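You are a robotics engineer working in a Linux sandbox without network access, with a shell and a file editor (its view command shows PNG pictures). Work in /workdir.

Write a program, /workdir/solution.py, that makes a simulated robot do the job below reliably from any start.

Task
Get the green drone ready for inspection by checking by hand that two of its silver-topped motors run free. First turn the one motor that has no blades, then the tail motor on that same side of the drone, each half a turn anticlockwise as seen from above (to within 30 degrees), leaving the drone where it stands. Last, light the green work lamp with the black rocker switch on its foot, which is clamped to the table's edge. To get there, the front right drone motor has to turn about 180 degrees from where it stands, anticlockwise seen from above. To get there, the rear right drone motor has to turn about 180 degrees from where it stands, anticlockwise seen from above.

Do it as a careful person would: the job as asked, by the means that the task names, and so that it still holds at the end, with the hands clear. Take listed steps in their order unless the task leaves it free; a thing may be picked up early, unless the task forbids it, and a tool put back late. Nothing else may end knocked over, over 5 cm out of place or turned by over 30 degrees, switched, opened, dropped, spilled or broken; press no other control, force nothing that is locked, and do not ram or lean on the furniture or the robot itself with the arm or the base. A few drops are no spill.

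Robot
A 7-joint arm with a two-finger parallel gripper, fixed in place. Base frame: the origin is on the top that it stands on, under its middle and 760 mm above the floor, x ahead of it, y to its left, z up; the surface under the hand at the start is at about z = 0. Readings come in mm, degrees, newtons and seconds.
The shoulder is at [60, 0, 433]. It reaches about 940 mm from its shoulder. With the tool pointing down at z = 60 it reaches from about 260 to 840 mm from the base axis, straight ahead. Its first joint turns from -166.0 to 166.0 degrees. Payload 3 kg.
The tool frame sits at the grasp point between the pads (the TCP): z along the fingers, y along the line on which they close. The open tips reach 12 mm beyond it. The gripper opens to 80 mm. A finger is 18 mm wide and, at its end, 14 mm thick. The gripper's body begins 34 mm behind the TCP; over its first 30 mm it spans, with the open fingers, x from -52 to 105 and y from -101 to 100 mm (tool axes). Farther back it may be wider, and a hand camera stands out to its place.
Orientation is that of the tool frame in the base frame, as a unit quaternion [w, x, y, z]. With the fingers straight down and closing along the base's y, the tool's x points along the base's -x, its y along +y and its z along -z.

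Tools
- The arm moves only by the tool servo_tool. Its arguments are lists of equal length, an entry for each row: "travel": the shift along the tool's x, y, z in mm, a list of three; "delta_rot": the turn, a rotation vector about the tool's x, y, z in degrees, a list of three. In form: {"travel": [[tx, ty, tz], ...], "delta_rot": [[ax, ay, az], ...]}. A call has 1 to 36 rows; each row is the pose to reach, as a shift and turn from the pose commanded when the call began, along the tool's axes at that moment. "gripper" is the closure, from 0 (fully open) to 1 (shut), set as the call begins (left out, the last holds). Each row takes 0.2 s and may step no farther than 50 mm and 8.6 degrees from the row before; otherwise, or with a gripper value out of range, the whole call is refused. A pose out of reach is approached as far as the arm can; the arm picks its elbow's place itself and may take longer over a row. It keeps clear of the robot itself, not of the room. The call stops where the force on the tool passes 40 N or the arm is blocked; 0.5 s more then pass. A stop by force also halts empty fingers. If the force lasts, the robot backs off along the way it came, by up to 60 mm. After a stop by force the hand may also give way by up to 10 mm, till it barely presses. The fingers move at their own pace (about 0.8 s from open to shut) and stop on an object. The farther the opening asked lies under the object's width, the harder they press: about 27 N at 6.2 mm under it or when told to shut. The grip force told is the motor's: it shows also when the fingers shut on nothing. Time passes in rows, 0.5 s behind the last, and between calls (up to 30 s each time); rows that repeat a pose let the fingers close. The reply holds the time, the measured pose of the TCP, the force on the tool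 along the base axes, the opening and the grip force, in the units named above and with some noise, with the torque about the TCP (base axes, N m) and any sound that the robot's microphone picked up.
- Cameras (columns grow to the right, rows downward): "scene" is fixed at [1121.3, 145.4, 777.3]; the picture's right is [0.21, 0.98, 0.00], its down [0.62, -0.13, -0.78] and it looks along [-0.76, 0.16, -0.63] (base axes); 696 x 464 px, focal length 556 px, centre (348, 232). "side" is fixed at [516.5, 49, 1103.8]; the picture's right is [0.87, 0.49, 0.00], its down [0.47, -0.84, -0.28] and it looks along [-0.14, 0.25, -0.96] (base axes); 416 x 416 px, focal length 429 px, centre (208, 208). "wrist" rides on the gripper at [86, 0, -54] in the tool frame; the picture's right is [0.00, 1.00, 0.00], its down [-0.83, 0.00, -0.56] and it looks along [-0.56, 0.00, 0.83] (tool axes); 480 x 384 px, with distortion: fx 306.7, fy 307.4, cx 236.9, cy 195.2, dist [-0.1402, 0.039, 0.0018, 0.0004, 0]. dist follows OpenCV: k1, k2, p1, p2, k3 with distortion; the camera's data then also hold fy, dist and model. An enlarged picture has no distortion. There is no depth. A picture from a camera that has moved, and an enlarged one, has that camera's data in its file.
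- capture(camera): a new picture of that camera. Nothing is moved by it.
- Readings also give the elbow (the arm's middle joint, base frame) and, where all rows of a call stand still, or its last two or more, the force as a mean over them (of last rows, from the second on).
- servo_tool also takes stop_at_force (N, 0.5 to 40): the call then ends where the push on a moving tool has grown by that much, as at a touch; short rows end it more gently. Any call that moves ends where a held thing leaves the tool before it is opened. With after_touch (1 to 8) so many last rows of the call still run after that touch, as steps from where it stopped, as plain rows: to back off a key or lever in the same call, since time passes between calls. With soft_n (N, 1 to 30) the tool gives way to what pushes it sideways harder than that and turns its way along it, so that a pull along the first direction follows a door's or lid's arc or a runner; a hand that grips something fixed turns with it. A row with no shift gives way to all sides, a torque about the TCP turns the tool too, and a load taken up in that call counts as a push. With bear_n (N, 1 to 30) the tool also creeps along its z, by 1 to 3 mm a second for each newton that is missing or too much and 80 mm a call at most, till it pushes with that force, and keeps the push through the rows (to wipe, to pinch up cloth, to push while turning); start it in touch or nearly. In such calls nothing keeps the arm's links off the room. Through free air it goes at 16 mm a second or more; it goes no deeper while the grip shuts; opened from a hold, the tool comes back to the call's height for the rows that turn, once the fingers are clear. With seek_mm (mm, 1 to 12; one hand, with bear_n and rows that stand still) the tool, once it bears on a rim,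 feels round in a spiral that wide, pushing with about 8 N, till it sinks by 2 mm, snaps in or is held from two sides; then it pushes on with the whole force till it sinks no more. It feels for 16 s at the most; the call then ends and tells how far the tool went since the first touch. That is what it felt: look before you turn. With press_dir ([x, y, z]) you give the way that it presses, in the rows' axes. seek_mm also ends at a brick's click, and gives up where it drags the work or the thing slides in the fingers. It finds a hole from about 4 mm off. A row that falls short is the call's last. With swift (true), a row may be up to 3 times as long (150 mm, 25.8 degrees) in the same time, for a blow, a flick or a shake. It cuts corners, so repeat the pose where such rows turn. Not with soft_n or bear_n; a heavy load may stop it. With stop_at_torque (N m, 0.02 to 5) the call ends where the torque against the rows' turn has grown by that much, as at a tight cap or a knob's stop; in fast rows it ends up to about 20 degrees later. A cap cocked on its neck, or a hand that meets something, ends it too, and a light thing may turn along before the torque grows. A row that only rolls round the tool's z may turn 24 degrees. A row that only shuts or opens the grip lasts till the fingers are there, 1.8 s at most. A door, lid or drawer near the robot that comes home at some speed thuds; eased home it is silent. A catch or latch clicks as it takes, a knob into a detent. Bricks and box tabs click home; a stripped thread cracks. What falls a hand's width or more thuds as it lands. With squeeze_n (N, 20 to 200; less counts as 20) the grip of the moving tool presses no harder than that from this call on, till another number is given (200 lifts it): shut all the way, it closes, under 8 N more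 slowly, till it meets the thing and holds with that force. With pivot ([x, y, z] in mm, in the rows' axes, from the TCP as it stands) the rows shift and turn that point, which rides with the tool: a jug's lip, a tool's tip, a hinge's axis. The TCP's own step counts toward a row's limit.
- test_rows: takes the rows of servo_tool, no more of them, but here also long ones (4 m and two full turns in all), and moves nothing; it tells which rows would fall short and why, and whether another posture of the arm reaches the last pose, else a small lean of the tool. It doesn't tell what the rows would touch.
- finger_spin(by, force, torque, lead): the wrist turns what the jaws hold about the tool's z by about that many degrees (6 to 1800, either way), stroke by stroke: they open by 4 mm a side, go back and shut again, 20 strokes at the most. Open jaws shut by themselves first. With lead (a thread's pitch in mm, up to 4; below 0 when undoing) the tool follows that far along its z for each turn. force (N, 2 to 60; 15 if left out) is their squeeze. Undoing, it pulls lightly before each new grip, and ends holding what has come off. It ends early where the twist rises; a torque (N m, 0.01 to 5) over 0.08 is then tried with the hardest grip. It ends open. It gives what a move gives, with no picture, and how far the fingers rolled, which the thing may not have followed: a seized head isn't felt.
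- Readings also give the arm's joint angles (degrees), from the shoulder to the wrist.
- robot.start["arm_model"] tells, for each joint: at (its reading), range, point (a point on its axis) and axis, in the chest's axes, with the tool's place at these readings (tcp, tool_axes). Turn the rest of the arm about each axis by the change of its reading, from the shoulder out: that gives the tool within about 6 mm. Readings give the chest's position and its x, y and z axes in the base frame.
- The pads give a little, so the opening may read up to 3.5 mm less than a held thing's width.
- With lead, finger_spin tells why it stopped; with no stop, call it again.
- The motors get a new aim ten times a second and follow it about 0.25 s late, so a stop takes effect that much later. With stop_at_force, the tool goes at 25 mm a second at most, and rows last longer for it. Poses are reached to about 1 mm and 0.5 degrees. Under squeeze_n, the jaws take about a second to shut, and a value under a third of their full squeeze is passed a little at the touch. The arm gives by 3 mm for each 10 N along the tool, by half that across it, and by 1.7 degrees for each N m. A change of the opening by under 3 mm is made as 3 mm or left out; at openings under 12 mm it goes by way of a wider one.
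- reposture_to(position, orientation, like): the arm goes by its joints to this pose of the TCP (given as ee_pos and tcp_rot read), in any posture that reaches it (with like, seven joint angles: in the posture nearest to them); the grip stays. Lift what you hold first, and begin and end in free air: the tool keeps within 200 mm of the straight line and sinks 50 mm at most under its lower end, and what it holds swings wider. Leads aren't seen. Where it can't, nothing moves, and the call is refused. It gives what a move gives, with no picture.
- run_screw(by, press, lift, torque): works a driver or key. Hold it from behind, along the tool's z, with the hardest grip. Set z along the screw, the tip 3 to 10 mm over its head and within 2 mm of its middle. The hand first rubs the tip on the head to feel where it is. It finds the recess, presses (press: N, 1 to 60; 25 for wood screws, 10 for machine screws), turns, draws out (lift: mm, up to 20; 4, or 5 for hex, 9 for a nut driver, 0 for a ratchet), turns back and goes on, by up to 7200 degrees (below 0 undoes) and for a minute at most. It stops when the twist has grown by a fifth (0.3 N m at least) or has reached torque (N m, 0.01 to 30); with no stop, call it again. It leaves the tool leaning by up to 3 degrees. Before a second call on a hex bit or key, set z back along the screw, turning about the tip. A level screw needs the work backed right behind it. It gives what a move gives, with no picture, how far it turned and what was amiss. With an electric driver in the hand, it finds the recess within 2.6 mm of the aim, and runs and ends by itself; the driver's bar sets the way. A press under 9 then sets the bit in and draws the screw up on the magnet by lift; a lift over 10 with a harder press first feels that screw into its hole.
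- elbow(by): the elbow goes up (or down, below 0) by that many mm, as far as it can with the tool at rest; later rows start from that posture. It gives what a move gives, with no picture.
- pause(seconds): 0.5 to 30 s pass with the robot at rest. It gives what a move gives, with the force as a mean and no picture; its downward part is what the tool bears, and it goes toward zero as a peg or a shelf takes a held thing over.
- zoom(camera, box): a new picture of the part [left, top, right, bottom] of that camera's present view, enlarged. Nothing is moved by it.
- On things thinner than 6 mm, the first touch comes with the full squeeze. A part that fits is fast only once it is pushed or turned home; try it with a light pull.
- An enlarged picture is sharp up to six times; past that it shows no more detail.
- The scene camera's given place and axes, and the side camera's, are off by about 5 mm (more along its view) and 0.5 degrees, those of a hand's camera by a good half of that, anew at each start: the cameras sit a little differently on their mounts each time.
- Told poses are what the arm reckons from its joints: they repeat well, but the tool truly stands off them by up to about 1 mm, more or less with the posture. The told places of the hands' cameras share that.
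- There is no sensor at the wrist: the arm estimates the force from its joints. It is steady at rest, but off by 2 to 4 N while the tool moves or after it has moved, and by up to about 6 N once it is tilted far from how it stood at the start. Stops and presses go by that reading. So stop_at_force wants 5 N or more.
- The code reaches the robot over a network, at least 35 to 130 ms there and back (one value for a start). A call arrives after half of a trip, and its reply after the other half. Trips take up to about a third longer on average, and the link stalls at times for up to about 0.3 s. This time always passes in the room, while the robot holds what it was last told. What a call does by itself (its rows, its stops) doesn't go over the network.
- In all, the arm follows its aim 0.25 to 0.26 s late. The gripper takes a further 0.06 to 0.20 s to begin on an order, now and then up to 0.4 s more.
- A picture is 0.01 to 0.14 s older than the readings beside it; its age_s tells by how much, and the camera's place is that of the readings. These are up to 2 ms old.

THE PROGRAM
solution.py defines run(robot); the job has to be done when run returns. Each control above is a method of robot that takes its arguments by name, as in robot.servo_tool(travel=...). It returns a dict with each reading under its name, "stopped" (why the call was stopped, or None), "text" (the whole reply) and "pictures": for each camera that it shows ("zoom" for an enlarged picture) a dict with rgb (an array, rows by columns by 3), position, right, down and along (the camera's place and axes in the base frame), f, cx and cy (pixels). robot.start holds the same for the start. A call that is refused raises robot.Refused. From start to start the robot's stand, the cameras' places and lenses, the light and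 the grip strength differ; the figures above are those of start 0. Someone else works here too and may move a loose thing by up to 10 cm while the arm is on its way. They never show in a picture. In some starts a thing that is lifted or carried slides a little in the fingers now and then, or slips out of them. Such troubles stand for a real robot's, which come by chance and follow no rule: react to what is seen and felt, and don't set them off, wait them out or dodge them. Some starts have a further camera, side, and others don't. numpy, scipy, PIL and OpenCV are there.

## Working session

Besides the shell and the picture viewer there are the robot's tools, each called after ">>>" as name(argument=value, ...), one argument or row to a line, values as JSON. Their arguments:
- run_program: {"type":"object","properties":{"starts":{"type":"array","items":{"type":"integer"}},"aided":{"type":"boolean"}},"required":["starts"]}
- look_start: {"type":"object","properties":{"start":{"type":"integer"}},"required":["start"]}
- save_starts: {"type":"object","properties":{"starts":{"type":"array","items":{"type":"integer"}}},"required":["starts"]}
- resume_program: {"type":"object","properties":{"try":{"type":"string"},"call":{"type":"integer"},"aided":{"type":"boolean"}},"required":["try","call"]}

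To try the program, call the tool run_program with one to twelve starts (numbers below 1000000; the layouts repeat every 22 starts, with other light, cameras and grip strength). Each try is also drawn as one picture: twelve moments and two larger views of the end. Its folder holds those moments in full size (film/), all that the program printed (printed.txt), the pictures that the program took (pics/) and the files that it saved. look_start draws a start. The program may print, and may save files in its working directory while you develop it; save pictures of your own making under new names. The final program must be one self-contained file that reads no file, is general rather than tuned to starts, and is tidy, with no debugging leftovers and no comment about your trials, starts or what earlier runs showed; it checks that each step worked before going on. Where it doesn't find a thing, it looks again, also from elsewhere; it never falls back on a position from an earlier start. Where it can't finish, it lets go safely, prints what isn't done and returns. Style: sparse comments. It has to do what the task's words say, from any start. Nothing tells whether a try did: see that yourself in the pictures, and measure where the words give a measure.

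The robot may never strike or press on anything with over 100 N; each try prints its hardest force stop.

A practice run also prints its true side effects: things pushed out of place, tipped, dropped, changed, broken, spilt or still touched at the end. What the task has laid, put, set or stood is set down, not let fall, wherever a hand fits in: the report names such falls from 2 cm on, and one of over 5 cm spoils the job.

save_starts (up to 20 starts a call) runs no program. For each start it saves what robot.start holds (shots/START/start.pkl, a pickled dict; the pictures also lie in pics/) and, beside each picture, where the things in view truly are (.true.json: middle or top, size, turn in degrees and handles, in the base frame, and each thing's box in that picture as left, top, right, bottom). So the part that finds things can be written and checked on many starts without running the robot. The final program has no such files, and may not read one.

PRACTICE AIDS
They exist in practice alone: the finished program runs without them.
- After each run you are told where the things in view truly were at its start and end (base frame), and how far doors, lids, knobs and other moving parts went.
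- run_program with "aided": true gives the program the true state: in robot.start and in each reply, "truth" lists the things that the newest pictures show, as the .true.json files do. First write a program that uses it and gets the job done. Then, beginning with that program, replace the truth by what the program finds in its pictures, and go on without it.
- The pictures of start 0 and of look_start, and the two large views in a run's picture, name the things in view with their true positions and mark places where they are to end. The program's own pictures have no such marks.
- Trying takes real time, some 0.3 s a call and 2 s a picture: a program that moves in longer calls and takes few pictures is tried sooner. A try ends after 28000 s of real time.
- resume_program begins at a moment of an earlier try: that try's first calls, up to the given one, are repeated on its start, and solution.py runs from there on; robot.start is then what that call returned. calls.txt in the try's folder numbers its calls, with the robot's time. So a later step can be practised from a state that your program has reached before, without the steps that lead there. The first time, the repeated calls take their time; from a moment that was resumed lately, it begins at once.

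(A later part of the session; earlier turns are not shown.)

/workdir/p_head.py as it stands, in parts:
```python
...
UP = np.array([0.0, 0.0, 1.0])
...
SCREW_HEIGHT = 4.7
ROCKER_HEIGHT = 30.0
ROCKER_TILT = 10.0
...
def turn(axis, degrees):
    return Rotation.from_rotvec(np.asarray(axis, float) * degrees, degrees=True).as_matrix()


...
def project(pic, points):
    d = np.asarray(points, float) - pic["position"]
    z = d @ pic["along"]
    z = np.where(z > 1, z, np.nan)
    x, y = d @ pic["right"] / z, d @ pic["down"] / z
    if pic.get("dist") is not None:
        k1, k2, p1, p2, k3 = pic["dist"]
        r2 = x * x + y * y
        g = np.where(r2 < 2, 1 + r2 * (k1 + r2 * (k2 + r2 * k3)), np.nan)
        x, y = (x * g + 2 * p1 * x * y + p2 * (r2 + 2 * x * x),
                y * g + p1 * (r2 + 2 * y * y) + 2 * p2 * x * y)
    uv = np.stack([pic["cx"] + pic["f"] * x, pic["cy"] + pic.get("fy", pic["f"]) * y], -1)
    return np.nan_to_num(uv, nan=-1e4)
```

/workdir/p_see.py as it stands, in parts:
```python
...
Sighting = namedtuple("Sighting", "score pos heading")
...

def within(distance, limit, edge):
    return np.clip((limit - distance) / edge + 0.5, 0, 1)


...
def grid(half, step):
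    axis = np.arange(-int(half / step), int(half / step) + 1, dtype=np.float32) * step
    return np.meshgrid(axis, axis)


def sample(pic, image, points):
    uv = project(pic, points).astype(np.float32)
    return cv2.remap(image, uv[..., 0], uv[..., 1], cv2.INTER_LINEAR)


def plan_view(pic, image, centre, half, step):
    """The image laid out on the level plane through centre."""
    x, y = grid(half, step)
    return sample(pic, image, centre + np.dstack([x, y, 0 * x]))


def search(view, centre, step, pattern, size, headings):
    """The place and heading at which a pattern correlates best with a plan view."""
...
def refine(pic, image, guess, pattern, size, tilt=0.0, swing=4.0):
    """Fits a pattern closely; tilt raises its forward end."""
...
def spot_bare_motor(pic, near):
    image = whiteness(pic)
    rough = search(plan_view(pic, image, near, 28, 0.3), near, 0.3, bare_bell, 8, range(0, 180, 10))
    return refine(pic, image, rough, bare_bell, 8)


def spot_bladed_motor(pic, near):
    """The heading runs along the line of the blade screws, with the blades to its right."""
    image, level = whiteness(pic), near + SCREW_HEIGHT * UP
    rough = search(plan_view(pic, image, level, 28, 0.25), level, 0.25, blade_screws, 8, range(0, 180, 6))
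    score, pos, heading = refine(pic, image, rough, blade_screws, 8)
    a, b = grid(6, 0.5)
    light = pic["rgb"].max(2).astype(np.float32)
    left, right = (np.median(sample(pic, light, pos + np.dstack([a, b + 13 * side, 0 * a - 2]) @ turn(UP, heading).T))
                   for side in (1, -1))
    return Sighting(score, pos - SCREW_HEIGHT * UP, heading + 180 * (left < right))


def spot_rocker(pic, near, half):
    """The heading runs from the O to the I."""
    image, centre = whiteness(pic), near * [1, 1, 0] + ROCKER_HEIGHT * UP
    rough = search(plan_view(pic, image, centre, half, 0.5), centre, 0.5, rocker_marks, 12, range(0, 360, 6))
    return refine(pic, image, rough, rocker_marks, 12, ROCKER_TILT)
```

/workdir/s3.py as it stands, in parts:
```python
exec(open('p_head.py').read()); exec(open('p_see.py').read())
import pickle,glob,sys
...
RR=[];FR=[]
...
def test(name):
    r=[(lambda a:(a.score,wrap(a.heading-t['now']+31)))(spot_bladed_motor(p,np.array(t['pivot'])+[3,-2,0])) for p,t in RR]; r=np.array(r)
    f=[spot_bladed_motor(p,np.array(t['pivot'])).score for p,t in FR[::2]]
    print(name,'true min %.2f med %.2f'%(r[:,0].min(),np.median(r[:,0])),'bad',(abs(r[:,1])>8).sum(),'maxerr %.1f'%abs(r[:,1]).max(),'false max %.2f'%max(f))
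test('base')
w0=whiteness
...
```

View /workdir/v/a.png

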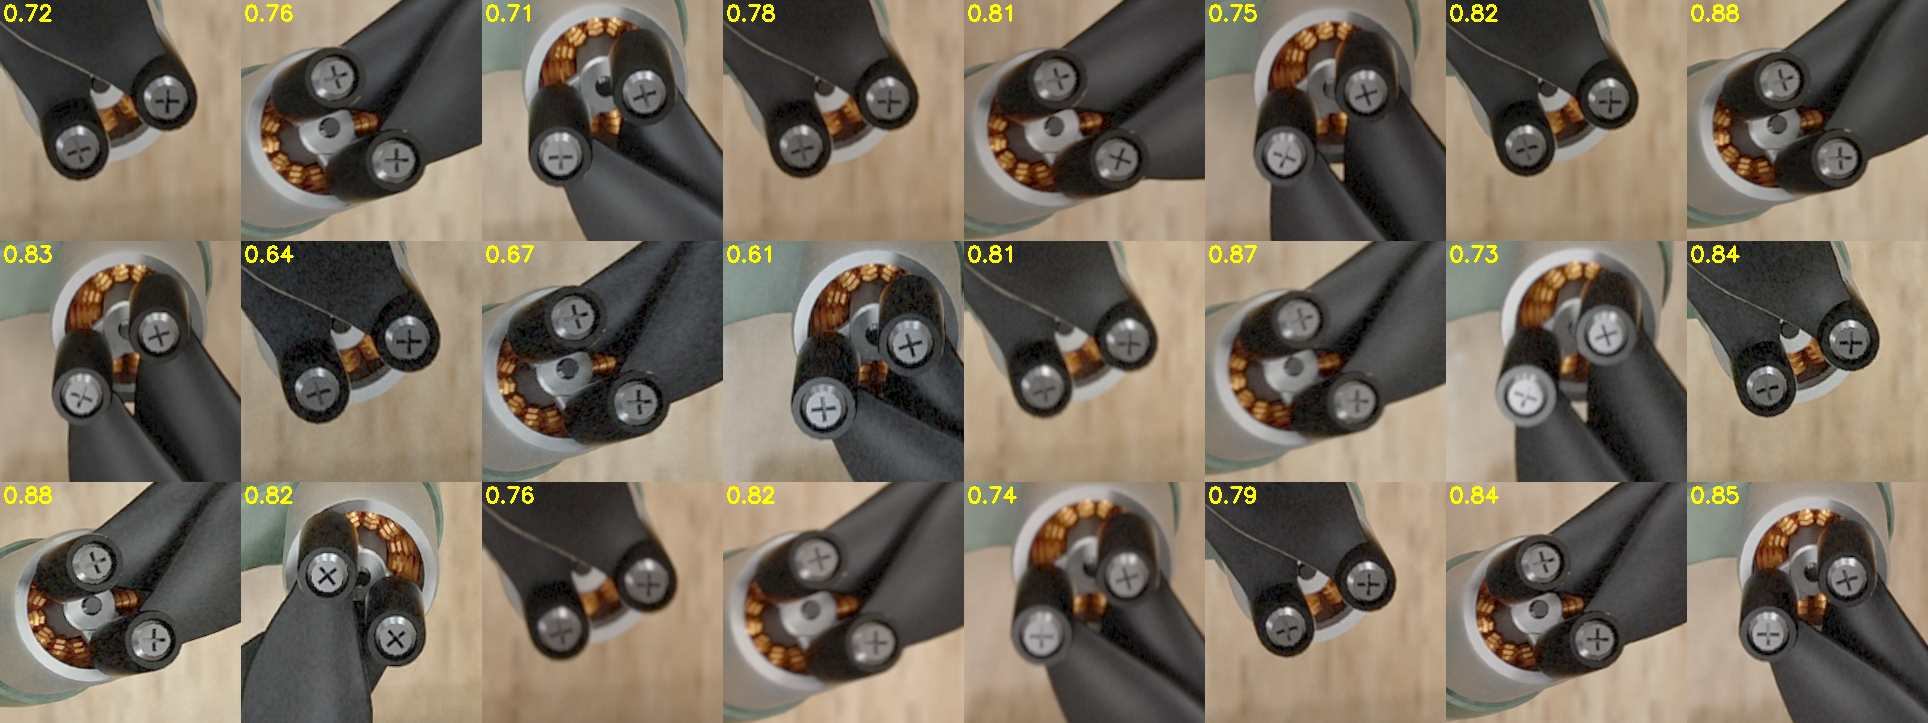

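```bash
cd /workdir && python3 - <<'EOF'
s=open('p_see.py').read()
s=s.replace('''def within(''','''def shadow_detail(pic):
    light = np.log(cv2.GaussianBlur(pic["rgb"].mean(2).astype(np.float32), (0, 0), 1.6) + 8) / 5
    return np.minimum(light, np.median(light) + 0.02)


def within(''',1)
a=s.index("def spot_bladed_motor"); b=s.index("def spot_rocker")
s=s[:a]+'''def spot_bladed_motor(pic, near):
    """The heading runs along the line of the blade screws, with the blades to its right."""
    image, level = shadow_detail(pic), near + SCREW_HEIGHT * UP
    rough = search(plan_view(pic, image, level, 20, 0.25), level, 0.25, blade_screws, 8, range(0, 180, 6))
    a, b = grid(6, 0.5)
    across = turn(UP, rough.heading).T
    left, right = (np.median(sample(pic, image, rough.pos + np.dstack([a, b + 13 * side, 0 * a - 2]) @ across))
                   for side in (1, -1))
    MARGIN.append(np.exp(5*abs(left-right)))
    rough = rough._replace(heading=rough.heading + 180 * (left < right))
    score, pos, heading = refine(pic, image, rough, blade_screws, 8, SCREW_TILT)
    return Sighting(score, pos - SCREW_HEIGHT * UP, heading)


'''+s[b:]
s=s.replace("plan_view(pic, image, near, 28, 0.3)","plan_view(pic, image, near, 20, 0.3)")
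open('p_see.py','w').write(s)
s=open('p_head.py').read().replace("ROCKER_HEIGHT","SCREW_TILT = 3.0\nROCKER_HEIGHT",1); open('p_head.py','w').write(s)
EOF
cat > s5.py <<'EOF'
src=open('s3.py').read(); exec(src[:src.index("test('base')")])
for SCREW_TILT in (3,-3):
    MARGIN=[]; test('t'); print(np.sort(MARGIN[:48])[:12])
p=RR[0][0]; print(p['f'],p['cx'],p['cy'],p['rgb'].shape,type(p['position']))
EOF
python3 s5.py; sed -i '/MARGIN/d' p_see.py
```

```text
t true min 0.64 med 0.81 bad 0 maxerr 2.4 false max 0.46
[2.19 2.21 2.35 2.38 2.43 2.5  2.63 2.65 2.79 2.8  2.81 2.83]
t true min 0.59 med 0.79 bad 0 maxerr 6.1 false max 0.49
[2.19 2.21 2.35 2.38 2.43 2.5  2.63 2.65 2.79 2.8  2.81 2.83]
1060.3 246.8 94.5 (384, 480, 3) <class 'numpy.ndarray'>
```

```bash
cd /workdir && ls && cat p_head.py && cat p_see.py
```

```text
S.npy
carve.py
data.py
ex1.py
ex2.py
ex3.py
ex4.py
ex5.py
ex6.py
ex7.py
ex8.py
ex9.py
ex9_head.py
g1.py
g2.py
geo.py
kin.py
lib0.py
mont.py
ov.py
p_arm.py
p_head.py
p_see.py
pic.py
pics
runs
s1.py
s2.py
s3.py
s4.py
s5.py
shots
solution.py
start0
summ.py
t1.py
t2.py
t3.py
t4.py
v
"""Turn the drone's bare motor and the tail motor behind it half a turn, then light the work lamp."""
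from collections import namedtuple

import cv2
import numpy as np
from scipy.optimize import least_squares, minimize
from scipy.spatial.transform import Rotation

UP = np.array([0.0, 0.0, 1.0])

# Sizes of the things in mm. Motor tops are given forward of, aside from and above the drone's footprint centre.
FRONT_MOTOR = (47.5, 79.7, 52.0)
REAR_MOTOR = (-76.0, 79.1, 38.0)
SCREW_HEIGHT = 4.7
SCREW_TILT = 3.0
ROCKER_HEIGHT = 30.0
ROCKER_TILT = 10.0
CONTRAST = 0.04


class Failed(Exception):
    pass


# ---------------------------------------------------------------- geometry

def wrap(angle, period=360.0):
    return (angle + period / 2) % period - period / 2


def unit(heading):
    return np.array([np.cos(np.radians(heading)), np.sin(np.radians(heading)), 0.0])


def bearing(v):
    return float(np.degrees(np.arctan2(v[1], v[0])))


def turn(axis, degrees):
    return Rotation.from_rotvec(np.asarray(axis, float) * degrees, degrees=True).as_matrix()


def rotvec(rot):
    return Rotation.from_matrix(rot).as_rotvec(degrees=True)


def pointing_down(heading, lean=0.0, roll=0.0):
    """Tool axes with the hand camera facing along heading and the tips swung that way by lean."""
    return turn(UP, heading) @ turn([0, 1, 0], 180 - lean) @ turn(UP, roll)


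def project(pic, points):
    d = np.asarray(points, float) - pic["position"]
    z = d @ pic["along"]
    z = np.where(z > 1, z, np.nan)
    x, y = d @ pic["right"] / z, d @ pic["down"] / z
    if pic.get("dist") is not None:
        k1, k2, p1, p2, k3 = pic["dist"]
        r2 = x * x + y * y
        g = np.where(r2 < 2, 1 + r2 * (k1 + r2 * (k2 + r2 * k3)), np.nan)
        x, y = (x * g + 2 * p1 * x * y + p2 * (r2 + 2 * x * x),
                y * g + p1 * (r2 + 2 * y * y) + 2 * p2 * x * y)
    uv = np.stack([pic["cx"] + pic["f"] * x, pic["cy"] + pic.get("fy", pic["f"]) * y], -1)
    return np.nan_to_num(uv, nan=-1e4)




# ---------------------------------------------------------------- seeing

Sighting = namedtuple("Sighting", "score pos heading")


def greenness(pic):
    r, g, b = np.moveaxis(np.log(cv2.GaussianBlur(pic["rgb"].astype(np.float32), (0, 0), 0.8) + 8), 2, 0)
    tint = g - (r + b) / 2
    return np.clip(np.minimum(tint - np.median(tint), g - r + 0.05) / 0.09 - 0.3, 0, 1)


def dark_greenness(pic):
    light = cv2.GaussianBlur(pic["rgb"].max(2).astype(np.float32), (0, 0), 0.8)
    return greenness(pic) * np.clip(3.5 - 5 * light / np.median(light), 0, 1)


def whiteness(pic):
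    return np.sqrt(cv2.GaussianBlur(pic["rgb"].min(2).astype(np.float32), (0, 0), 1.0) / 255)


def shadow_detail(pic):
    light = np.log(cv2.GaussianBlur(pic["rgb"].mean(2).astype(np.float32), (0, 0), 1.6) + 8) / 5
    return np.minimum(light, np.median(light) + 0.02)


def within(distance, limit, edge):
    return np.clip((limit - distance) / edge + 0.5, 0, 1)


def strip(a, b, start, end):
    """Distance of the points (a, b) from a line segment."""
    (a0, b0), (da, db) = start, np.subtract(end, start)
    t = np.clip(((a - a0) * da + (b - b0) * db) / (da * da + db * db), 0, 1)
    return np.hypot(a - a0 - t * da, b - b0 - t * db)


# Each pattern gives the expected brightness and its weight at a mm along and b mm across the thing.

def airframe(a, b):
    b = np.abs(b)
    body = within(np.abs(a), 60, 4) * within(b, 26, 4)
    arms = np.minimum(strip(a, b, (23, 25), FRONT_MOTOR[:2]), strip(a, b, (-44, 25), REAR_MOTOR[:2]))
    return np.maximum(body, within(arms, 5.5, 4)), within(np.hypot(a + 10, b), 110, 4)


def lamp_foot(a, b):
    return within(np.abs(a), 48, 6) * within(np.abs(b), 33, 6), within(np.hypot(a, b), 85, 6)


def bare_bell(a, b):
    r = np.hypot(a, b)
    metal = np.maximum.reduce([1 - within(r, 6.55, 0.4), within(np.abs(b), 2.1, 0.4), within(r, 2.7, 0.4)])
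    return metal, within(r, 7.7, 0.3) * (1 - within(r, 1.4, 0.3))


def blade_screws(a, b):
    r = np.hypot(np.abs(a) - 4.8, b)
    return within(r, 1.95, 0.4), within(r, 2.9, 0.3)


def rocker_marks(a, b):
    ring, bar = np.abs(np.hypot(a + 5.9, b) - 2.3), strip(a, b, (3.3, 0), (8.5, 0))
    return within(np.minimum(ring, bar), 0.55, 0.7), within(np.abs(a + 0.3), 9.6, 0.4) * within(np.abs(b), 5.5, 0.4)


def grid(half, step):
    axis = np.arange(-int(half / step), int(half / step) + 1, dtype=np.float32) * step
    return np.meshgrid(axis, axis)


def sample(pic, image, points):
    uv = project(pic, points).astype(np.float32)
    return cv2.remap(image, uv[..., 0], uv[..., 1], cv2.INTER_LINEAR)


def plan_view(pic, image, centre, half, step):
    """The image laid out on the level plane through centre."""
    x, y = grid(half, step)
    return sample(pic, image, centre + np.dstack([x, y, 0 * x]))


def search(view, centre, step, pattern, size, headings):
    """The place and heading at which a pattern correlates best with a plan view."""
    x, y = grid(size, step)
    best = Sighting(-1.0, centre, 0.0)
    for heading in headings:
        c, s, _ = unit(heading)
        shape, weight = (np.float32(v) for v in pattern(x * c + y * s, y * c - x * s))
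        weight /= weight.sum()
        shape -= (shape * weight).sum()
        mean, square, fit = (cv2.filter2D(v, -1, k, borderType=cv2.BORDER_CONSTANT)
                             for v, k in ((view, weight), (view * view, weight), (view, shape * weight)))
        score = fit / np.sqrt((square - mean * mean + CONTRAST ** 2) * (shape * shape * weight).sum())
        row, column = np.unravel_index(score.argmax(), score.shape)
        if score[row, column] > best.score:
            shift = np.array([column - len(view) // 2, row - len(view) // 2, 0]) * step
            best = Sighting(float(score[row, column]), centre + shift, float(heading))
    return best


def refine(pic, image, guess, pattern, size, tilt=0.0, swing=4.0):
    """Fits a pattern closely; tilt raises its forward end."""
    a, b = grid(size, size / 40)
    shape, weight = pattern(a, b)
    weight = weight / weight.sum()
    shape = shape - (shape * weight).sum()
    local = np.dstack([a * np.cos(np.radians(tilt)), b, a * np.sin(np.radians(tilt))])

    def pose(p):
        return guess.pos + np.array([p[0], p[1], 0]) * size / 20, guess.heading + p[2] * swing

    def misfit(p):
        pos, heading = pose(p)
        seen = sample(pic, image, pos + local @ turn(UP, heading).T)
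        spread = (weight * (seen - (weight * seen).sum()) ** 2).sum() + CONTRAST ** 2
        return -(seen * shape * weight).sum() / np.sqrt(spread * (shape * shape * weight).sum())

    fit = minimize(misfit, np.zeros(3), method="Nelder-Mead",
                   options={"initial_simplex": np.vstack([np.zeros(3), np.eye(3)]), "xatol": 0.02})
    return Sighting(-float(fit.fun), *pose(fit.x))


def spot_drone(pic, near, half):
    centre, image = near * [1, 1, 0] + 35 * UP, greenness(pic)
    rough = search(plan_view(pic, image, centre, half, 4), centre, 4, airframe, 120, range(0, 360, 6))
    return refine(pic, image, rough, airframe, 120)


def spot_foot(pic, near, half):
    centre = near * [1, 1, 0] + 15 * UP
    view = plan_view(pic, dark_greenness(pic), centre, half, 5)
    return search(view, centre, 5, lamp_foot, 90, range(0, 180, 15))


def spot_bare_motor(pic, near):
    image = whiteness(pic)
    rough = search(plan_view(pic, image, near, 20, 0.3), near, 0.3, bare_bell, 8, range(0, 180, 10))
    return refine(pic, image, rough, bare_bell, 8)


def spot_bladed_motor(pic, near):
    """The heading runs along the line of the blade screws, with the blades to its right."""
    image, level = shadow_detail(pic), near + SCREW_HEIGHT * UP
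    rough = search(plan_view(pic, image, level, 20, 0.25), level, 0.25, blade_screws, 8, range(0, 180, 6))
    a, b = grid(6, 0.5)
    across = turn(UP, rough.heading).T
    left, right = (np.median(sample(pic, image, rough.pos + np.dstack([a, b + 13 * side, 0 * a - 2]) @ across))
                   for side in (1, -1))
    rough = rough._replace(heading=rough.heading + 180 * (left < right))
    score, pos, heading = refine(pic, image, rough, blade_screws, 8, SCREW_TILT)
    return Sighting(score, pos - SCREW_HEIGHT * UP, heading)


def spot_rocker(pic, near, half):
    """The heading runs from the O to the I."""
    image, centre = whiteness(pic), near * [1, 1, 0] + ROCKER_HEIGHT * UP
    rough = search(plan_view(pic, image, centre, half, 0.5), centre, 0.5, rocker_marks, 12, range(0, 360, 6))
    return refine(pic, image, rough, rocker_marks, 12, ROCKER_TILT)
```

```bash
cd /workdir && cat p_arm.py && cat ex5.py && cat ex4.py
```

```text
# ---------------------------------------------------------------- the arm

class Arm:
    def __init__(self, robot):
        self.robot = robot
        self.state = robot.start
        model = robot.start["arm_model"]
        chest = np.array(robot.start["chest axes"]).T
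        origin = np.array(robot.start["chest position"])
        self.zero = np.array(model["at"])
        self.low, self.high = np.array(model["range"]).T
        self.points = np.array(model["point"]) @ chest.T + origin
        self.axes = np.array(model["axis"]) @ chest.T
        self.tcp = chest @ model["tcp"] + origin
        self.tool = Rotation.from_matrix(chest @ np.array(model["tool_axes"]).T).as_matrix()
        self.shoulder = self.points[1] * [1, 1, 0]
        self.wrist_middle = (self.low[6] + self.high[6]) / 2
        self.aim = self.pos, self.rot
        self.side = 1

    @property
    def pos(self):
        return np.array(self.state["ee_pos"], float)

    @property
    def rot(self):
        w, x, y, z = self.state["tcp_rot"]
        return Rotation.from_quat([x, y, z, w]).as_matrix()

    @property
    def joints(self):
        return np.array(self.state["joint angles"], float)

    def azimuth(self, point):
        return bearing(point - self.shoulder)

    def forward(self, joints):
        rot, shift, points = np.eye(3), np.zeros(3), []
        for point, axis, change in zip(self.points, self.axes, joints - self.zero):
            points.append(rot @ point + shift)
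            step = turn(axis, change)
            shift, rot = shift + rot @ (point - step @ point), rot @ step
        return rot @ self.tcp + shift, rot @ self.tool, points

    def swivel(self, joints):
        """How far the elbow is swung to the right about the line from shoulder to wrist."""
        points = self.forward(joints)[2]
        line, elbow = points[4] - points[1], points[3] - points[1]
        right = np.cross(line, UP)
        above = np.cross(right, line) / np.linalg.norm(line)
        return np.degrees(np.arctan2(elbow @ right, elbow @ above))

    def posture(self, pos, rot, swivel, seed):
        def misfit(joints):
            p, r, _ = self.forward(joints)
            off = rotvec(r @ rot.T)
            return np.r_[p - pos, 5 * off, 0.2 * (self.swivel(joints) - swivel), 0.002 * (joints - seed)]
        low, high = self.low + 2, self.high - 2
        return least_squares(misfit, np.clip(seed, low + 0.1, high - 0.1), bounds=(low, high)).x

    def follow(self, poses, **options):
        """Runs through the poses; False if the arm was stopped or fell short."""
        for first in range(0, len(poses), 36):
            (pos, rot), part = self.aim, poses[first:first + 36]
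            self.state = self.robot.servo_tool(
                travel=[(rot.T @ (p - pos)).tolist() for p, _ in part],
                delta_rot=[rotvec(rot.T @ r).tolist() for _, r in part], **options)
            pos, rot = part[-1]
            off, askew = self.pos - pos, rotvec(rot.T @ self.rot)
            if self.state["stopped"] or np.linalg.norm(off) > 5 or np.linalg.norm(askew) > 3:
                self.aim = self.pos, self.rot
                return False
            # The commanded pose is never told, so the record of it is drawn toward the readings.
            self.aim = pos + 0.25 * off, rot @ turn(askew, 0.25)
        return True

    def travel(self, poses, **options):
        if not self.follow(poses + poses[-1:], **options):
            raise Failed("the arm did not get to %s (%s)" % (np.round(poses[-1][0]), self.state["stopped"]))

    def line(self, pos, rot=None, step=35.0):
        start, axes = self.aim
        swing = np.zeros(3) if rot is None else rotvec(axes.T @ rot)
        rows = int(max(np.linalg.norm(pos - start) / step, np.linalg.norm(swing) / 7.5)) + 1
        return [(start + (pos - start) * k / rows, axes @ turn(swing, k / rows)) for k in range(1, rows + 1)]

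    def move(self, pos, rot=None, step=35.0, **options):
        self.travel(self.line(pos, rot, step), **options)

    def glide(self, pos, rot, **options):
        """A long move, in short legs, with the elbow kept down."""
        poses = self.line(pos, rot)
        for first in range(0, len(poses), 4):
            self.lower_elbow()
            self.travel(poses[first:first + 4], **options)

    def twist(self, heading):
        """How far the last joint would be from the middle of its range, hand upright, at this heading."""
        now = bearing(self.rot[:, 1]) - 90
        return wrap(self.joints[6] - self.wrist_middle + now - heading)

    def roll_to(self, heading):
        """Rolls the upright hand to a heading, by the way round that the wrist allows."""
        pos, rot = self.aim
        by = self.joints[6] - self.wrist_middle - self.twist(heading)
        rows = int(abs(by) / 7.5) + 1
        self.travel([(pos, turn(UP, by * k / rows) @ rot) for k in range(1, rows + 1)])

    def grip(self, opening, **options):
        self.state = self.robot.servo_tool(travel=[[0, 0, 0]] * 4, delta_rot=[[0, 0, 0]] * 4,
                                           gripper=1 - opening / 80, **options)

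    def lower_elbow(self):
        """Swings the elbow out to self.side in small steps, with the tool at rest."""
        (pos, rot), side = self.aim, self.side
        x, y, z, w = Rotation.from_matrix(rot).as_quat()
        for _ in range(6):
            now, seed = side * self.swivel(self.joints), self.joints
            if now > 50:
                return
            if now < 15:
                seed[:3] = self.azimuth(pos) - 85 * side, 20, 85 * side
                seed[4], seed[6] = -40 * side, seed[6] + 25 * side
            like = self.posture(pos, rot, side * min(max(now, 0) + 22, 65), seed)
            self.state = self.robot.reposture_to(position=pos.tolist(), orientation=[w, x, y, z],
                                                 like=like.tolist())
            if self.state["stopped"]:
                break
        raise Failed("the elbow could not be swung aside")


def run(robot):
    import pickle
    np.set_printoptions(precision=1,suppress=True,linewidth=200)
    a = Arm(robot)
    T = {t['name']: t for t in robot.start['truth']}
    fr = np.array(T['front right drone motor']['pivot']); rr = fr+[37,-117.7,-14]
    sw = np.array(T['work lamp switch']['centre']); dy = sw[1]-660
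    log=[]
    def rep(tag):
        l=a.state
        if l['stopped'] and tag!='press': print(tag, l['stopped'])
    def keep(tag,z,k):
        log.append(dict(tag=tag,pic=z['pictures'][k],pos=a.pos,rot=a.rot,truth=z.get('truth'),keys=list(z))); return z['pictures'][k]
    def cap(tag,cam='wrist'):
        return keep(tag,robot.capture(camera=cam),cam)
    def zoom(tag, P, half, cam='wrist'):
        c = cap(tag+'_full',cam)
        u, v = project(c, P); h,w=c['rgb'].shape[:2]
        u=np.clip(u,half,w-half); v=np.clip(v,half,h-half)
        keep(tag,robot.zoom(camera=cam, box=[int(u - half), int(v - half), int(u + half), int(v + half)]),'zoom')
    az=a.azimuth(a.pos)
    a.move(a.shoulder+335*unit(az)+235*UP); rep('hub')
    for az2 in (45,a.azimuth(fr+[-61,-69,0])):
        h=bearing(a.rot[:,1])-90; n=int(max(abs(az2-az),abs(az2-h))/5)+1
        a.travel([(a.shoulder+335*unit(az+(az2-az)*k/n)+235*UP,pointing_down(h+(az2-h)*k/n)) for k in range(1,n+1)]); rep('hub2'); az=az2
        cap('hub')
    zoom('foot',sw,40,'scene')
    a.move(a.shoulder+380*unit(az2)+235*UP)
    a.lower_elbow(); rep('swing')
    R=pointing_down(az2,-30)
    a.glide(fr*[1,1,0]+[-61,-69,300]-R@[86,0,-54],R); rep('survey'); cap('survey')
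    a.glide(fr+50*UP,pointing_down(az2),gripper=1-30/80)
    for m in (fr,rr):
        if m is rr: a.move(fr+60*UP); a.roll_to(a.twist(0)); a.glide(rr+60*UP,a.aim[1]); a.move(m+50*UP)
        h0=a.twist(0)-90
        for k in (2,1,0) if m is fr else ():
            a.roll_to(h0+90*k if m is fr else 72+180); rep('look'); zoom('fr' if m is fr else 'rr',m,55)
        for k in range(2):
            h=(a.twist(0)-45) if m is fr else min((68+90*k,248+90*k),key=lambda h:abs(a.twist(h+45)))
            a.lower_elbow(); a.roll_to(h)
            if m is rr: zoom('rr',m,55)
            off=unit(68+90*k)*(6 if m is rr else 0)
            a.move(m+off+25*UP,pointing_down(h)); rep('pre')
            ok=a.follow(a.line(m+off+7*UP,pointing_down(h),5),stop_at_force=8); rep('down')
            a.grip(0,squeeze_n=20); rep('grip')
            p,R=a.aim
            a.follow([(p-off+turn(UP,90*i/12)@off,R@turn(UP,-90*i/12)) for i in range(1,13)]); rep('turned')
            a.grip(30); rep('open')
            a.move(a.aim[0]+20*UP,step=10); a.move(m+50*UP); zoom('fr' if m is fr else 'rr',m,55)
    a.roll_to(a.twist(0)); zoom('rr',m,55); a.roll_to(45); zoom('rr',m,55); rep('unwound')
    a.glide(rr+150*UP,pointing_down(45),gripper=0); rep('up')
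    a.glide(sw+[-130,-150,170],pointing_down(45,10)); rep('way'); zoom('way',sw,55)
    a.glide(sw+[-75,-75,110],pointing_down(45,20)); rep('view'); zoom('view',sw,45); cap('dark','scene')
    R=pointing_down(50,40,20); c=np.array([577,660+dy,31.]); p=c-R@[9,-51,12]
    a.move(p-50*unit(50)+60*UP,R); rep('pre'); zoom('pre',sw,45)
    a.move(p+14*UP,R,step=15); rep('above')
    a.follow(a.line(p-7*UP,R,1.5),stop_at_force=10); rep('press'); print(a.state.get('heard'), a.state['stopped'])
    a.move(p+14*UP,R); a.move(p-50*unit(50)+60*UP,R); zoom('pre_on',sw,45)
    a.move(sw+[-75,-75,110],pointing_down(45,20)); rep('view'); zoom('view_on',sw,45); cap('lit','scene')
    pickle.dump(log,open('log.pkl','wb'))
def run(robot):
    import pickle
    np.set_printoptions(precision=1,suppress=True,linewidth=200)
    a = Arm(robot)
    T = {t['name']: t for t in robot.start['truth']}
    fr = np.array(T['front right drone motor']['pivot']); rr = fr+[37,-117.7,-14]
    sw = np.array(T['work lamp switch']['centre']); dy = sw[1]-660
    log=[]
    def rep(tag):
        l=a.state
        print(tag, l['time_s'], l['ee_pos'], a.pos-a.aim[0], l['joint angles'], 'sw', round(a.swivel(a.joints)), l['wrist_force'], l['opening'], l['stopped'])
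    def keep(tag,z,k):
        log.append(dict(tag=tag,pic=z['pictures'][k],pos=a.pos,rot=a.rot,truth=z.get('truth'),keys=list(z))); return z['pictures'][k]
    def cap(tag,cam='wrist'):
        return keep(tag,robot.capture(camera=cam),cam)
    def zoom(tag, P, half, cam='wrist'):
        c = cap(tag+'_full',cam)
        u, v = project(c, P); h,w=c['rgb'].shape[:2]
        u=np.clip(u,half,w-half); v=np.clip(v,half,h-half)
        keep(tag,robot.zoom(camera=cam, box=[int(u - half), int(v - half), int(u + half), int(v + half)]),'zoom')
    az=a.azimuth(a.pos)
    a.move(a.shoulder+335*unit(az)+235*UP); rep('hub')
    for az2 in (45,a.azimuth(fr+[-61,-69,0])):
        h=bearing(a.rot[:,1])-90; n=int(max(abs(az2-az),abs(az2-h))/5)+1
        a.travel([(a.shoulder+335*unit(az+(az2-az)*k/n)+235*UP,pointing_down(h+(az2-h)*k/n)) for k in range(1,n+1)]); rep('hub2'); az=az2
        cap('hub')
    zoom('foot',sw,40,'scene')
    a.move(a.shoulder+380*unit(az2)+235*UP)
    a.lower_elbow(); rep('swing')
    R=pointing_down(az2,-30)
    a.glide(fr*[1,1,0]+[-61,-69,300]-R@[86,0,-54],R); rep('survey'); cap('survey')
    a.glide(fr+50*UP,pointing_down(az2),gripper=1-30/80)
    for m in (fr,rr):
        if m is rr: a.move(fr+60*UP); a.roll_to(a.twist(0)); a.glide(rr+60*UP,a.aim[1]); a.move(m+50*UP)
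        h0=a.twist(0)-90
        for k in (2,1,0) if m is fr else ():
            a.roll_to(h0+90*k if m is fr else 72+180); rep('look'); zoom('fr' if m is fr else 'rr',m,55)
        for k in range(2):
            h=(a.twist(0)-45) if m is fr else min((68+90*k,248+90*k),key=lambda h:abs(a.twist(h+45)))
            a.lower_elbow(); a.roll_to(h)
            if m is rr: zoom('rr',m,55)
            off=unit(68+90*k)*(6 if m is rr else 0)
            a.move(m+off+25*UP,pointing_down(h)); rep('pre')
            ok=a.follow(a.line(m+off+7*UP,pointing_down(h),5),stop_at_force=8); rep('down')
            a.grip(0,squeeze_n=20); rep('grip')
            p,R=a.aim
            a.follow([(p-off+turn(UP,90*i/12)@off,R@turn(UP,-90*i/12)) for i in range(1,13)]); rep('turned')
            a.grip(30); rep('open')
            a.move(a.aim[0]+20*UP,step=10); a.move(m+50*UP); zoom('fr' if m is fr else 'rr',m,55)
    a.roll_to(a.twist(0)); zoom('rr',m,55); a.roll_to(45); zoom('rr',m,55); rep('unwound')
    a.glide(rr+150*UP,pointing_down(45),gripper=0); rep('up')
    a.glide(sw+[-130,-150,170],pointing_down(45,10)); rep('way'); zoom('way',sw,55)
    a.glide(sw+[-75,-75,110],pointing_down(45,20)); rep('view'); zoom('view',sw,45); cap('dark','scene')
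    R=pointing_down(50,40,20); c=np.array([577,660+dy,31.]); p=c-R@[9,-51,12]
    a.move(p-50*unit(50)+60*UP,R); rep('pre'); zoom('pre',sw,45)
    a.move(p+14*UP,R,step=15); rep('above')
    a.follow(a.line(p-7*UP,R,1.5),stop_at_force=10); rep('press'); print(a.state['text'].split('\n')[-2:], list(a.state))
    a.move(p+14*UP,R); a.move(p-50*unit(50)+60*UP,R); zoom('pre_on',sw,45)
    a.move(sw+[-75,-75,110],pointing_down(45,20)); rep('view'); zoom('view_on',sw,45); cap('lit','scene')
    pickle.dump(log,open('log.pkl','wb'))
```

```bash
cd /workdir && cat ex9_head.py; echo ------; tail -60 ex9.py; echo -----; cat s1.py; echo ----; cat s2.py; cat data.py; cat kin.py; cat mont.py; ls runs | tail -30
```

```text
def run(robot):
    np.set_printoptions(precision=1,suppress=True,linewidth=200)
    a = Arm(robot)
    T = {t['name']: t for t in robot.start['truth']}
    fr = np.array(T['front right drone motor']['pivot']); rr = fr+[37,-117.7,-14]
    az=a.azimuth(a.pos)
    a.move(a.shoulder+335*unit(az)+235*UP)
    az2=a.azimuth(rr); h=bearing(a.rot[:,1])-90; n=int(max(abs(az2-az),abs(az2-h))/5)+1
    a.travel([(a.shoulder+335*unit(az+(az2-az)*k/n)+235*UP,pointing_down(h+(az2-h)*k/n)) for k in range(1,n+1)])
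    a.move(a.shoulder+380*unit(az2)+235*UP)
    a.glide(rr+60*UP,pointing_down(az2),gripper=1-30/80); a.roll_to(68); a.move(rr+40*UP)
    robot.capture(camera='wrist'); a.grip(30)
    def truth(z):
        m=[t for t in z['truth'] if t['name']=='rear right drone motor'][0]
        b=[t for t in z['truth'] if t['name']=='plain right-hand rear propeller']
        b.sort(key=lambda t:t['centre'][2])
        return np.array(m['pivot']),m['now'],np.array([t['now'] for t in b]),b
------


def run(robot):
    np.set_printoptions(precision=1,suppress=True,linewidth=200)
    a = Arm(robot)
    T = {t['name']: t for t in robot.start['truth']}
    fr = np.array(T['front right drone motor']['pivot']); rr = fr+[37,-117.7,-14]
    az=a.azimuth(a.pos)
    a.move(a.shoulder+335*unit(az)+235*UP)
    az2=a.azimuth(rr); h=bearing(a.rot[:,1])-90; n=int(max(abs(az2-az),abs(az2-h))/5)+1
    a.travel([(a.shoulder+335*unit(az+(az2-az)*k/n)+235*UP,pointing_down(h+(az2-h)*k/n)) for k in range(1,n+1)])
    a.move(a.shoulder+380*unit(az2)+235*UP)
    a.glide(rr+60*UP,pointing_down(az2),gripper=1-30/80); a.roll_to(68); a.move(rr+40*UP)
    robot.capture(camera='wrist'); a.grip(30)
    def truth(z):
        m=[t for t in z['truth'] if t['name']=='rear right drone motor'][0]
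        b=[t for t in z['truth'] if t['name']=='plain right-hand rear propeller']
        b.sort(key=lambda t:t['centre'][2])
        return np.array(m['pivot']),m['now'],np.array([t['now'] for t in b]),b

    def sig(z):
        m,ang,bl,b=truth(z)
        arm=[t['now'] for t in z['truth'] if t['name']=='rear right drone arm'] or [0]
        return m,np.r_[ang,bl,arm[0]]
    robot.capture(camera='wrist'); a.grip(30)
    def probe(side,dh,d,dz):
        m,s0=sig(a.state); h=59+s0[0]+dh; R=pointing_down(h); u=unit(h-90)*side
        c=m+unit(h)*d+dz*UP
        a.move(c+10*UP,R); a.move(c,R); m,s1=sig(a.state)
        if np.abs(s1-s0).max()>0.25: print('touched on the way',s1-s0)
        for t in np.arange(2.5,10,0.3):
            a.follow([(c-u*t,R)]); m2,s=sig(a.state)
            if np.abs(s-s1).max()>0.25 or np.abs(m2-m).max()>1.1: break
        print('side',side,'dh',dh,'d',d,'dz',dz,'z',round(a.pos[2]-m[2],1),'at',round((a.pos-m)@u+a.state['opening']/2,1),'change',s-s1,'state',s)
        a.move(c,R); a.move(c+10*UP,R)
    for dz in (18.5,16.5,14.5,12.5,9,7,5.5):
        for side in (1,-1): probe(side,9,6,dz)
    for dh in (-15,0,25,40):
        for side in (1,-1): probe(side,dh,6,12.5)
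    for d in (10,8,3,0,-4):
        for side in (1,-1): probe(side,9,d,12.5)
-----
exec(open('p_head.py').read()); exec(open('p_see.py').read())
from data import load
import time
np.set_printoptions(precision=0,suppress=True)
for s in range(40):
    d,T=load(s); fr=np.array(T['front right drone motor']['pivot']); D=fr+[-61,-69,0]; F=np.array(T['work lamp switch']['centre'])+[25,0,0]
    out=f'{s:2d}'; t=time.time()
    for cam in ('scene','side','wrist'):
        p=d['pictures'].get(cam)
        if not p: out+=' '*40; continue
        a=spot_drone(p,np.array([300,0,0.]),600); b=spot_foot(p,np.array([200,0,0.]),800)
        out+=' | %s D %.2f %4.0f %4.0f F %.2f %4.0f'%(cam[:2],a.score,np.hypot(*(a.pos-D)[:2]),wrap(a.heading-107.5),b.score,np.hypot(*(b.pos-F)[:2]))
    print(out,'%.1f'%(time.time()-t))
----
exec(open('p_head.py').read()); exec(open('p_see.py').read())
import pickle,glob,time
from data import load
np.set_printoptions(precision=1,suppress=True)
for f in sorted(glob.glob('runs/01[01]_start*/log.pkl')):
    L=pickle.load(open(f,'rb')); s=int(f.split('start')[1].split('/')[0]); T0=load(s)[1]; print('---',s)
    corr=np.zeros(3); frs=[]; o={'fr':'','rr':'','sw':'','x':''}
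    sw=np.array(T0['work lamp switch']['centre'])
    for l in L:
        T={t['name']:t for t in l['truth']}; p=dict(l['pic']); tag=l['tag']
        if tag not in('foot',): p['position']=p['position']+l['rot']@corr
        if tag=='survey':
            D=np.array(T0['front right drone motor']['pivot'])+[-61,-69,0]; a=spot_drone(p,D,200); print('survey %.2f'%a.score,(a.pos-D)[:2],'%.1f'%wrap(a.heading-107.5))
        if tag=='fr':
            t=T['front right drone motor']; a=spot_bare_motor(p,np.array(t['pivot'])+[4,-5,0]); frs.append((a,l['rot']))
            o['fr']+=' | %.2f %s %.1f'%(a.score,(a.pos-t['pivot'])[:2],wrap(a.heading-t['now']+52,180))
            o['x']+=' %.2f'%spot_bladed_motor(p,np.array(t['pivot'])).score
            if len(frs)==3: corr=frs[0][1].T@((frs[2][0].pos-frs[0][0].pos)/2); o['fr']+=' corr %s'%corr
        if tag=='rr':
            t=T['rear right drone motor']; a=spot_bladed_motor(p,np.array(t['pivot'])+[4,-5,0])
            o['rr']+=' | %.2f %s %.1f'%(a.score,(a.pos-t['pivot'])[:2],wrap(a.heading-t['now']+31))
            o['x']+=' b%.2f'%spot_bare_motor(p,np.array(t['pivot'])).score
        if tag in('foot','way','view','view_on'):
            a=spot_rocker(p,sw+[20,10,0],60)
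            o['sw']+=' | %s %.2f %s %.1f'%(tag,a.score,(a.pos-sw)[:2],wrap(a.heading))
            if tag=='view': v=a
            if tag[:4]=='view':
                g=v._replace(pos=v.pos+1.4*unit(v.heading)) ; b=refine(p,whiteness(p),g,rocker_marks,12,-10); c=refine(p,whiteness(p),v,rocker_marks,12,10)
                o['sw']+=' on %.2f %.0f off %.2f %.0f'%(b.score,wrap(b.heading),c.score,wrap(c.heading))
    for k in o: print(k,o[k])
import pickle,json,glob,numpy as np
def load(s):
    d=pickle.load(open(f'/workdir/shots/{s}/start.pkl','rb'))
    T={}
    for f in glob.glob(f'/workdir/shots/{s}/pics/*.true.json'):
        for t in json.load(open(f))['things']: T[t['name']]=t
    return d,T
import numpy as np
from scipy.spatial.transform import Rotation as Rot

def axis_turn(a, deg):
    t = np.radians(deg)
    K = np.array([[0, -a[2], a[1]], [a[2], 0, -a[0]], [-a[1], a[0], 0]])
    return np.eye(3) + np.sin(t) * K + (1 - np.cos(t)) * K @ K

class Kin:
    def __init__(s, start):
        m = start['arm_model']
        C = np.array(start['chest axes']).T; o = np.array(start['chest position'])
        s.at = np.array(m['at']); s.lo, s.hi = np.array(m['range']).T
        s.pts = np.array(m['point']) @ C.T + o
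        s.ax = np.array(m['axis']) @ C.T; s.ax /= np.linalg.norm(s.ax, axis=1)[:, None]
        s.tcp = C @ m['tcp'] + o; s.R = Rot.from_matrix(C @ np.array(m['tool_axes']).T).as_matrix()
    def fk(s, q):
        R, t = np.eye(3), np.zeros(3); P = []; A = []
        for p, a, d in zip(s.pts, s.ax, np.array(q) - s.at):
            P.append(R @ p + t); A.append(R @ a)
            Q = axis_turn(a, d); t = t + R @ (p - Q @ p); R = R @ Q
        return R @ s.tcp + t, R @ s.R, np.array(P), np.array(A)
    def balls(s, q):
        p, R, P, A = s.fk(q)
        bend = P[4] + A[4] * ((P[3] - P[4]) @ A[4])
        B = []
        def seg(a, b, r, n):
            for t in np.linspace(0, 1, n): B.append([*(a + (b - a) * t), r])
        seg(P[1], P[2], 62, 5)
        seg(P[3] - 55 * A[3], P[3] + 55 * A[3], 62, 3)
        seg(bend + 50 * A[4], P[4], 62, 8)
        seg(P[4] - 130 * A[4] + 75 * A[5], P[4] + 75 * A[5], 48, 3)
        seg(P[4] - 130 * A[4] - 75 * A[5], P[4] - 75 * A[5], 48, 3)
        seg(p - 110 * R[:, 2], p - 260 * R[:, 2], 52, 4)
        return np.array(B)
    def swivel(s, q):
        _, _, P, _ = s.fk(q)
        u = P[4] - P[1]; u /= np.linalg.norm(u)
        right = np.cross(u, [0, 0, 1.]); right /= np.linalg.norm(right); up = np.cross(right, u)
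        e = P[3] - P[1]
        return np.degrees(np.arctan2(e @ right, e @ up))
    def ik(s, p, R, sw, q0):
        from scipy.optimize import least_squares
        def f(q):
            a, B, _, _ = s.fk(q)
            return np.r_[a - p, 5 * Rot.from_matrix(B @ R.T).as_rotvec(degrees=True), 0.2 * (s.swivel(q) - sw), 0.002 * (q - q0)]
        r = least_squares(f, np.clip(q0, s.lo + 3.1, s.hi - 3.1), bounds=(s.lo + 3, s.hi - 3))
        return r.x, np.linalg.norm(r.fun[:6])

def shade_gap(B, dy):
    d = np.hypot(B[:, 0] - 340, B[:, 1] - 280 - dy)
    g = []
    for z, r in ((697, 70), (730, 62), (760, 48), (790, 30), (830, 25)):
        g.append(np.hypot(np.maximum(d - r, 0), B[:, 2] - z) - B[:, 3])
    return np.min(g)

def zone_gap(B, r0=255, z0=690):
    d = np.hypot(B[:, 0] - 60, B[:, 1])
    a, b = r0 - d, z0 - B[:, 2]
    return np.min(np.where((a > 0) & (b > 0), np.hypot(a, b), np.maximum(a, b)) - B[:, 3])
import sys,numpy as np
from PIL import Image
out,cols=sys.argv[1],int(sys.argv[2]); fs=sys.argv[3:]
ims=[Image.open(f).convert('RGB') for f in fs]
w=max(i.width for i in ims);h=max(i.height for i in ims)
rows=(len(ims)+cols-1)//cols
M=Image.new('RGB',(w*cols,h*rows))
for k,i in enumerate(ims): M.paste(i,((k%cols)*w,(k//cols)*h))
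M.save(out)
007_start0
008_start1
008_start14
009_start1
010_start1
010_start14
011_start19
011_start2
011_start22
011_start27
011_start39
011_start8
012_start27
013_start27
014_start27
015_start0
015_start11
015_start4
015_start6
016_start0
017_start0
017_start11
017_start4
017_start6
018_start0
018_start11
018_start4
018_start6
019_start4
019_start6
```

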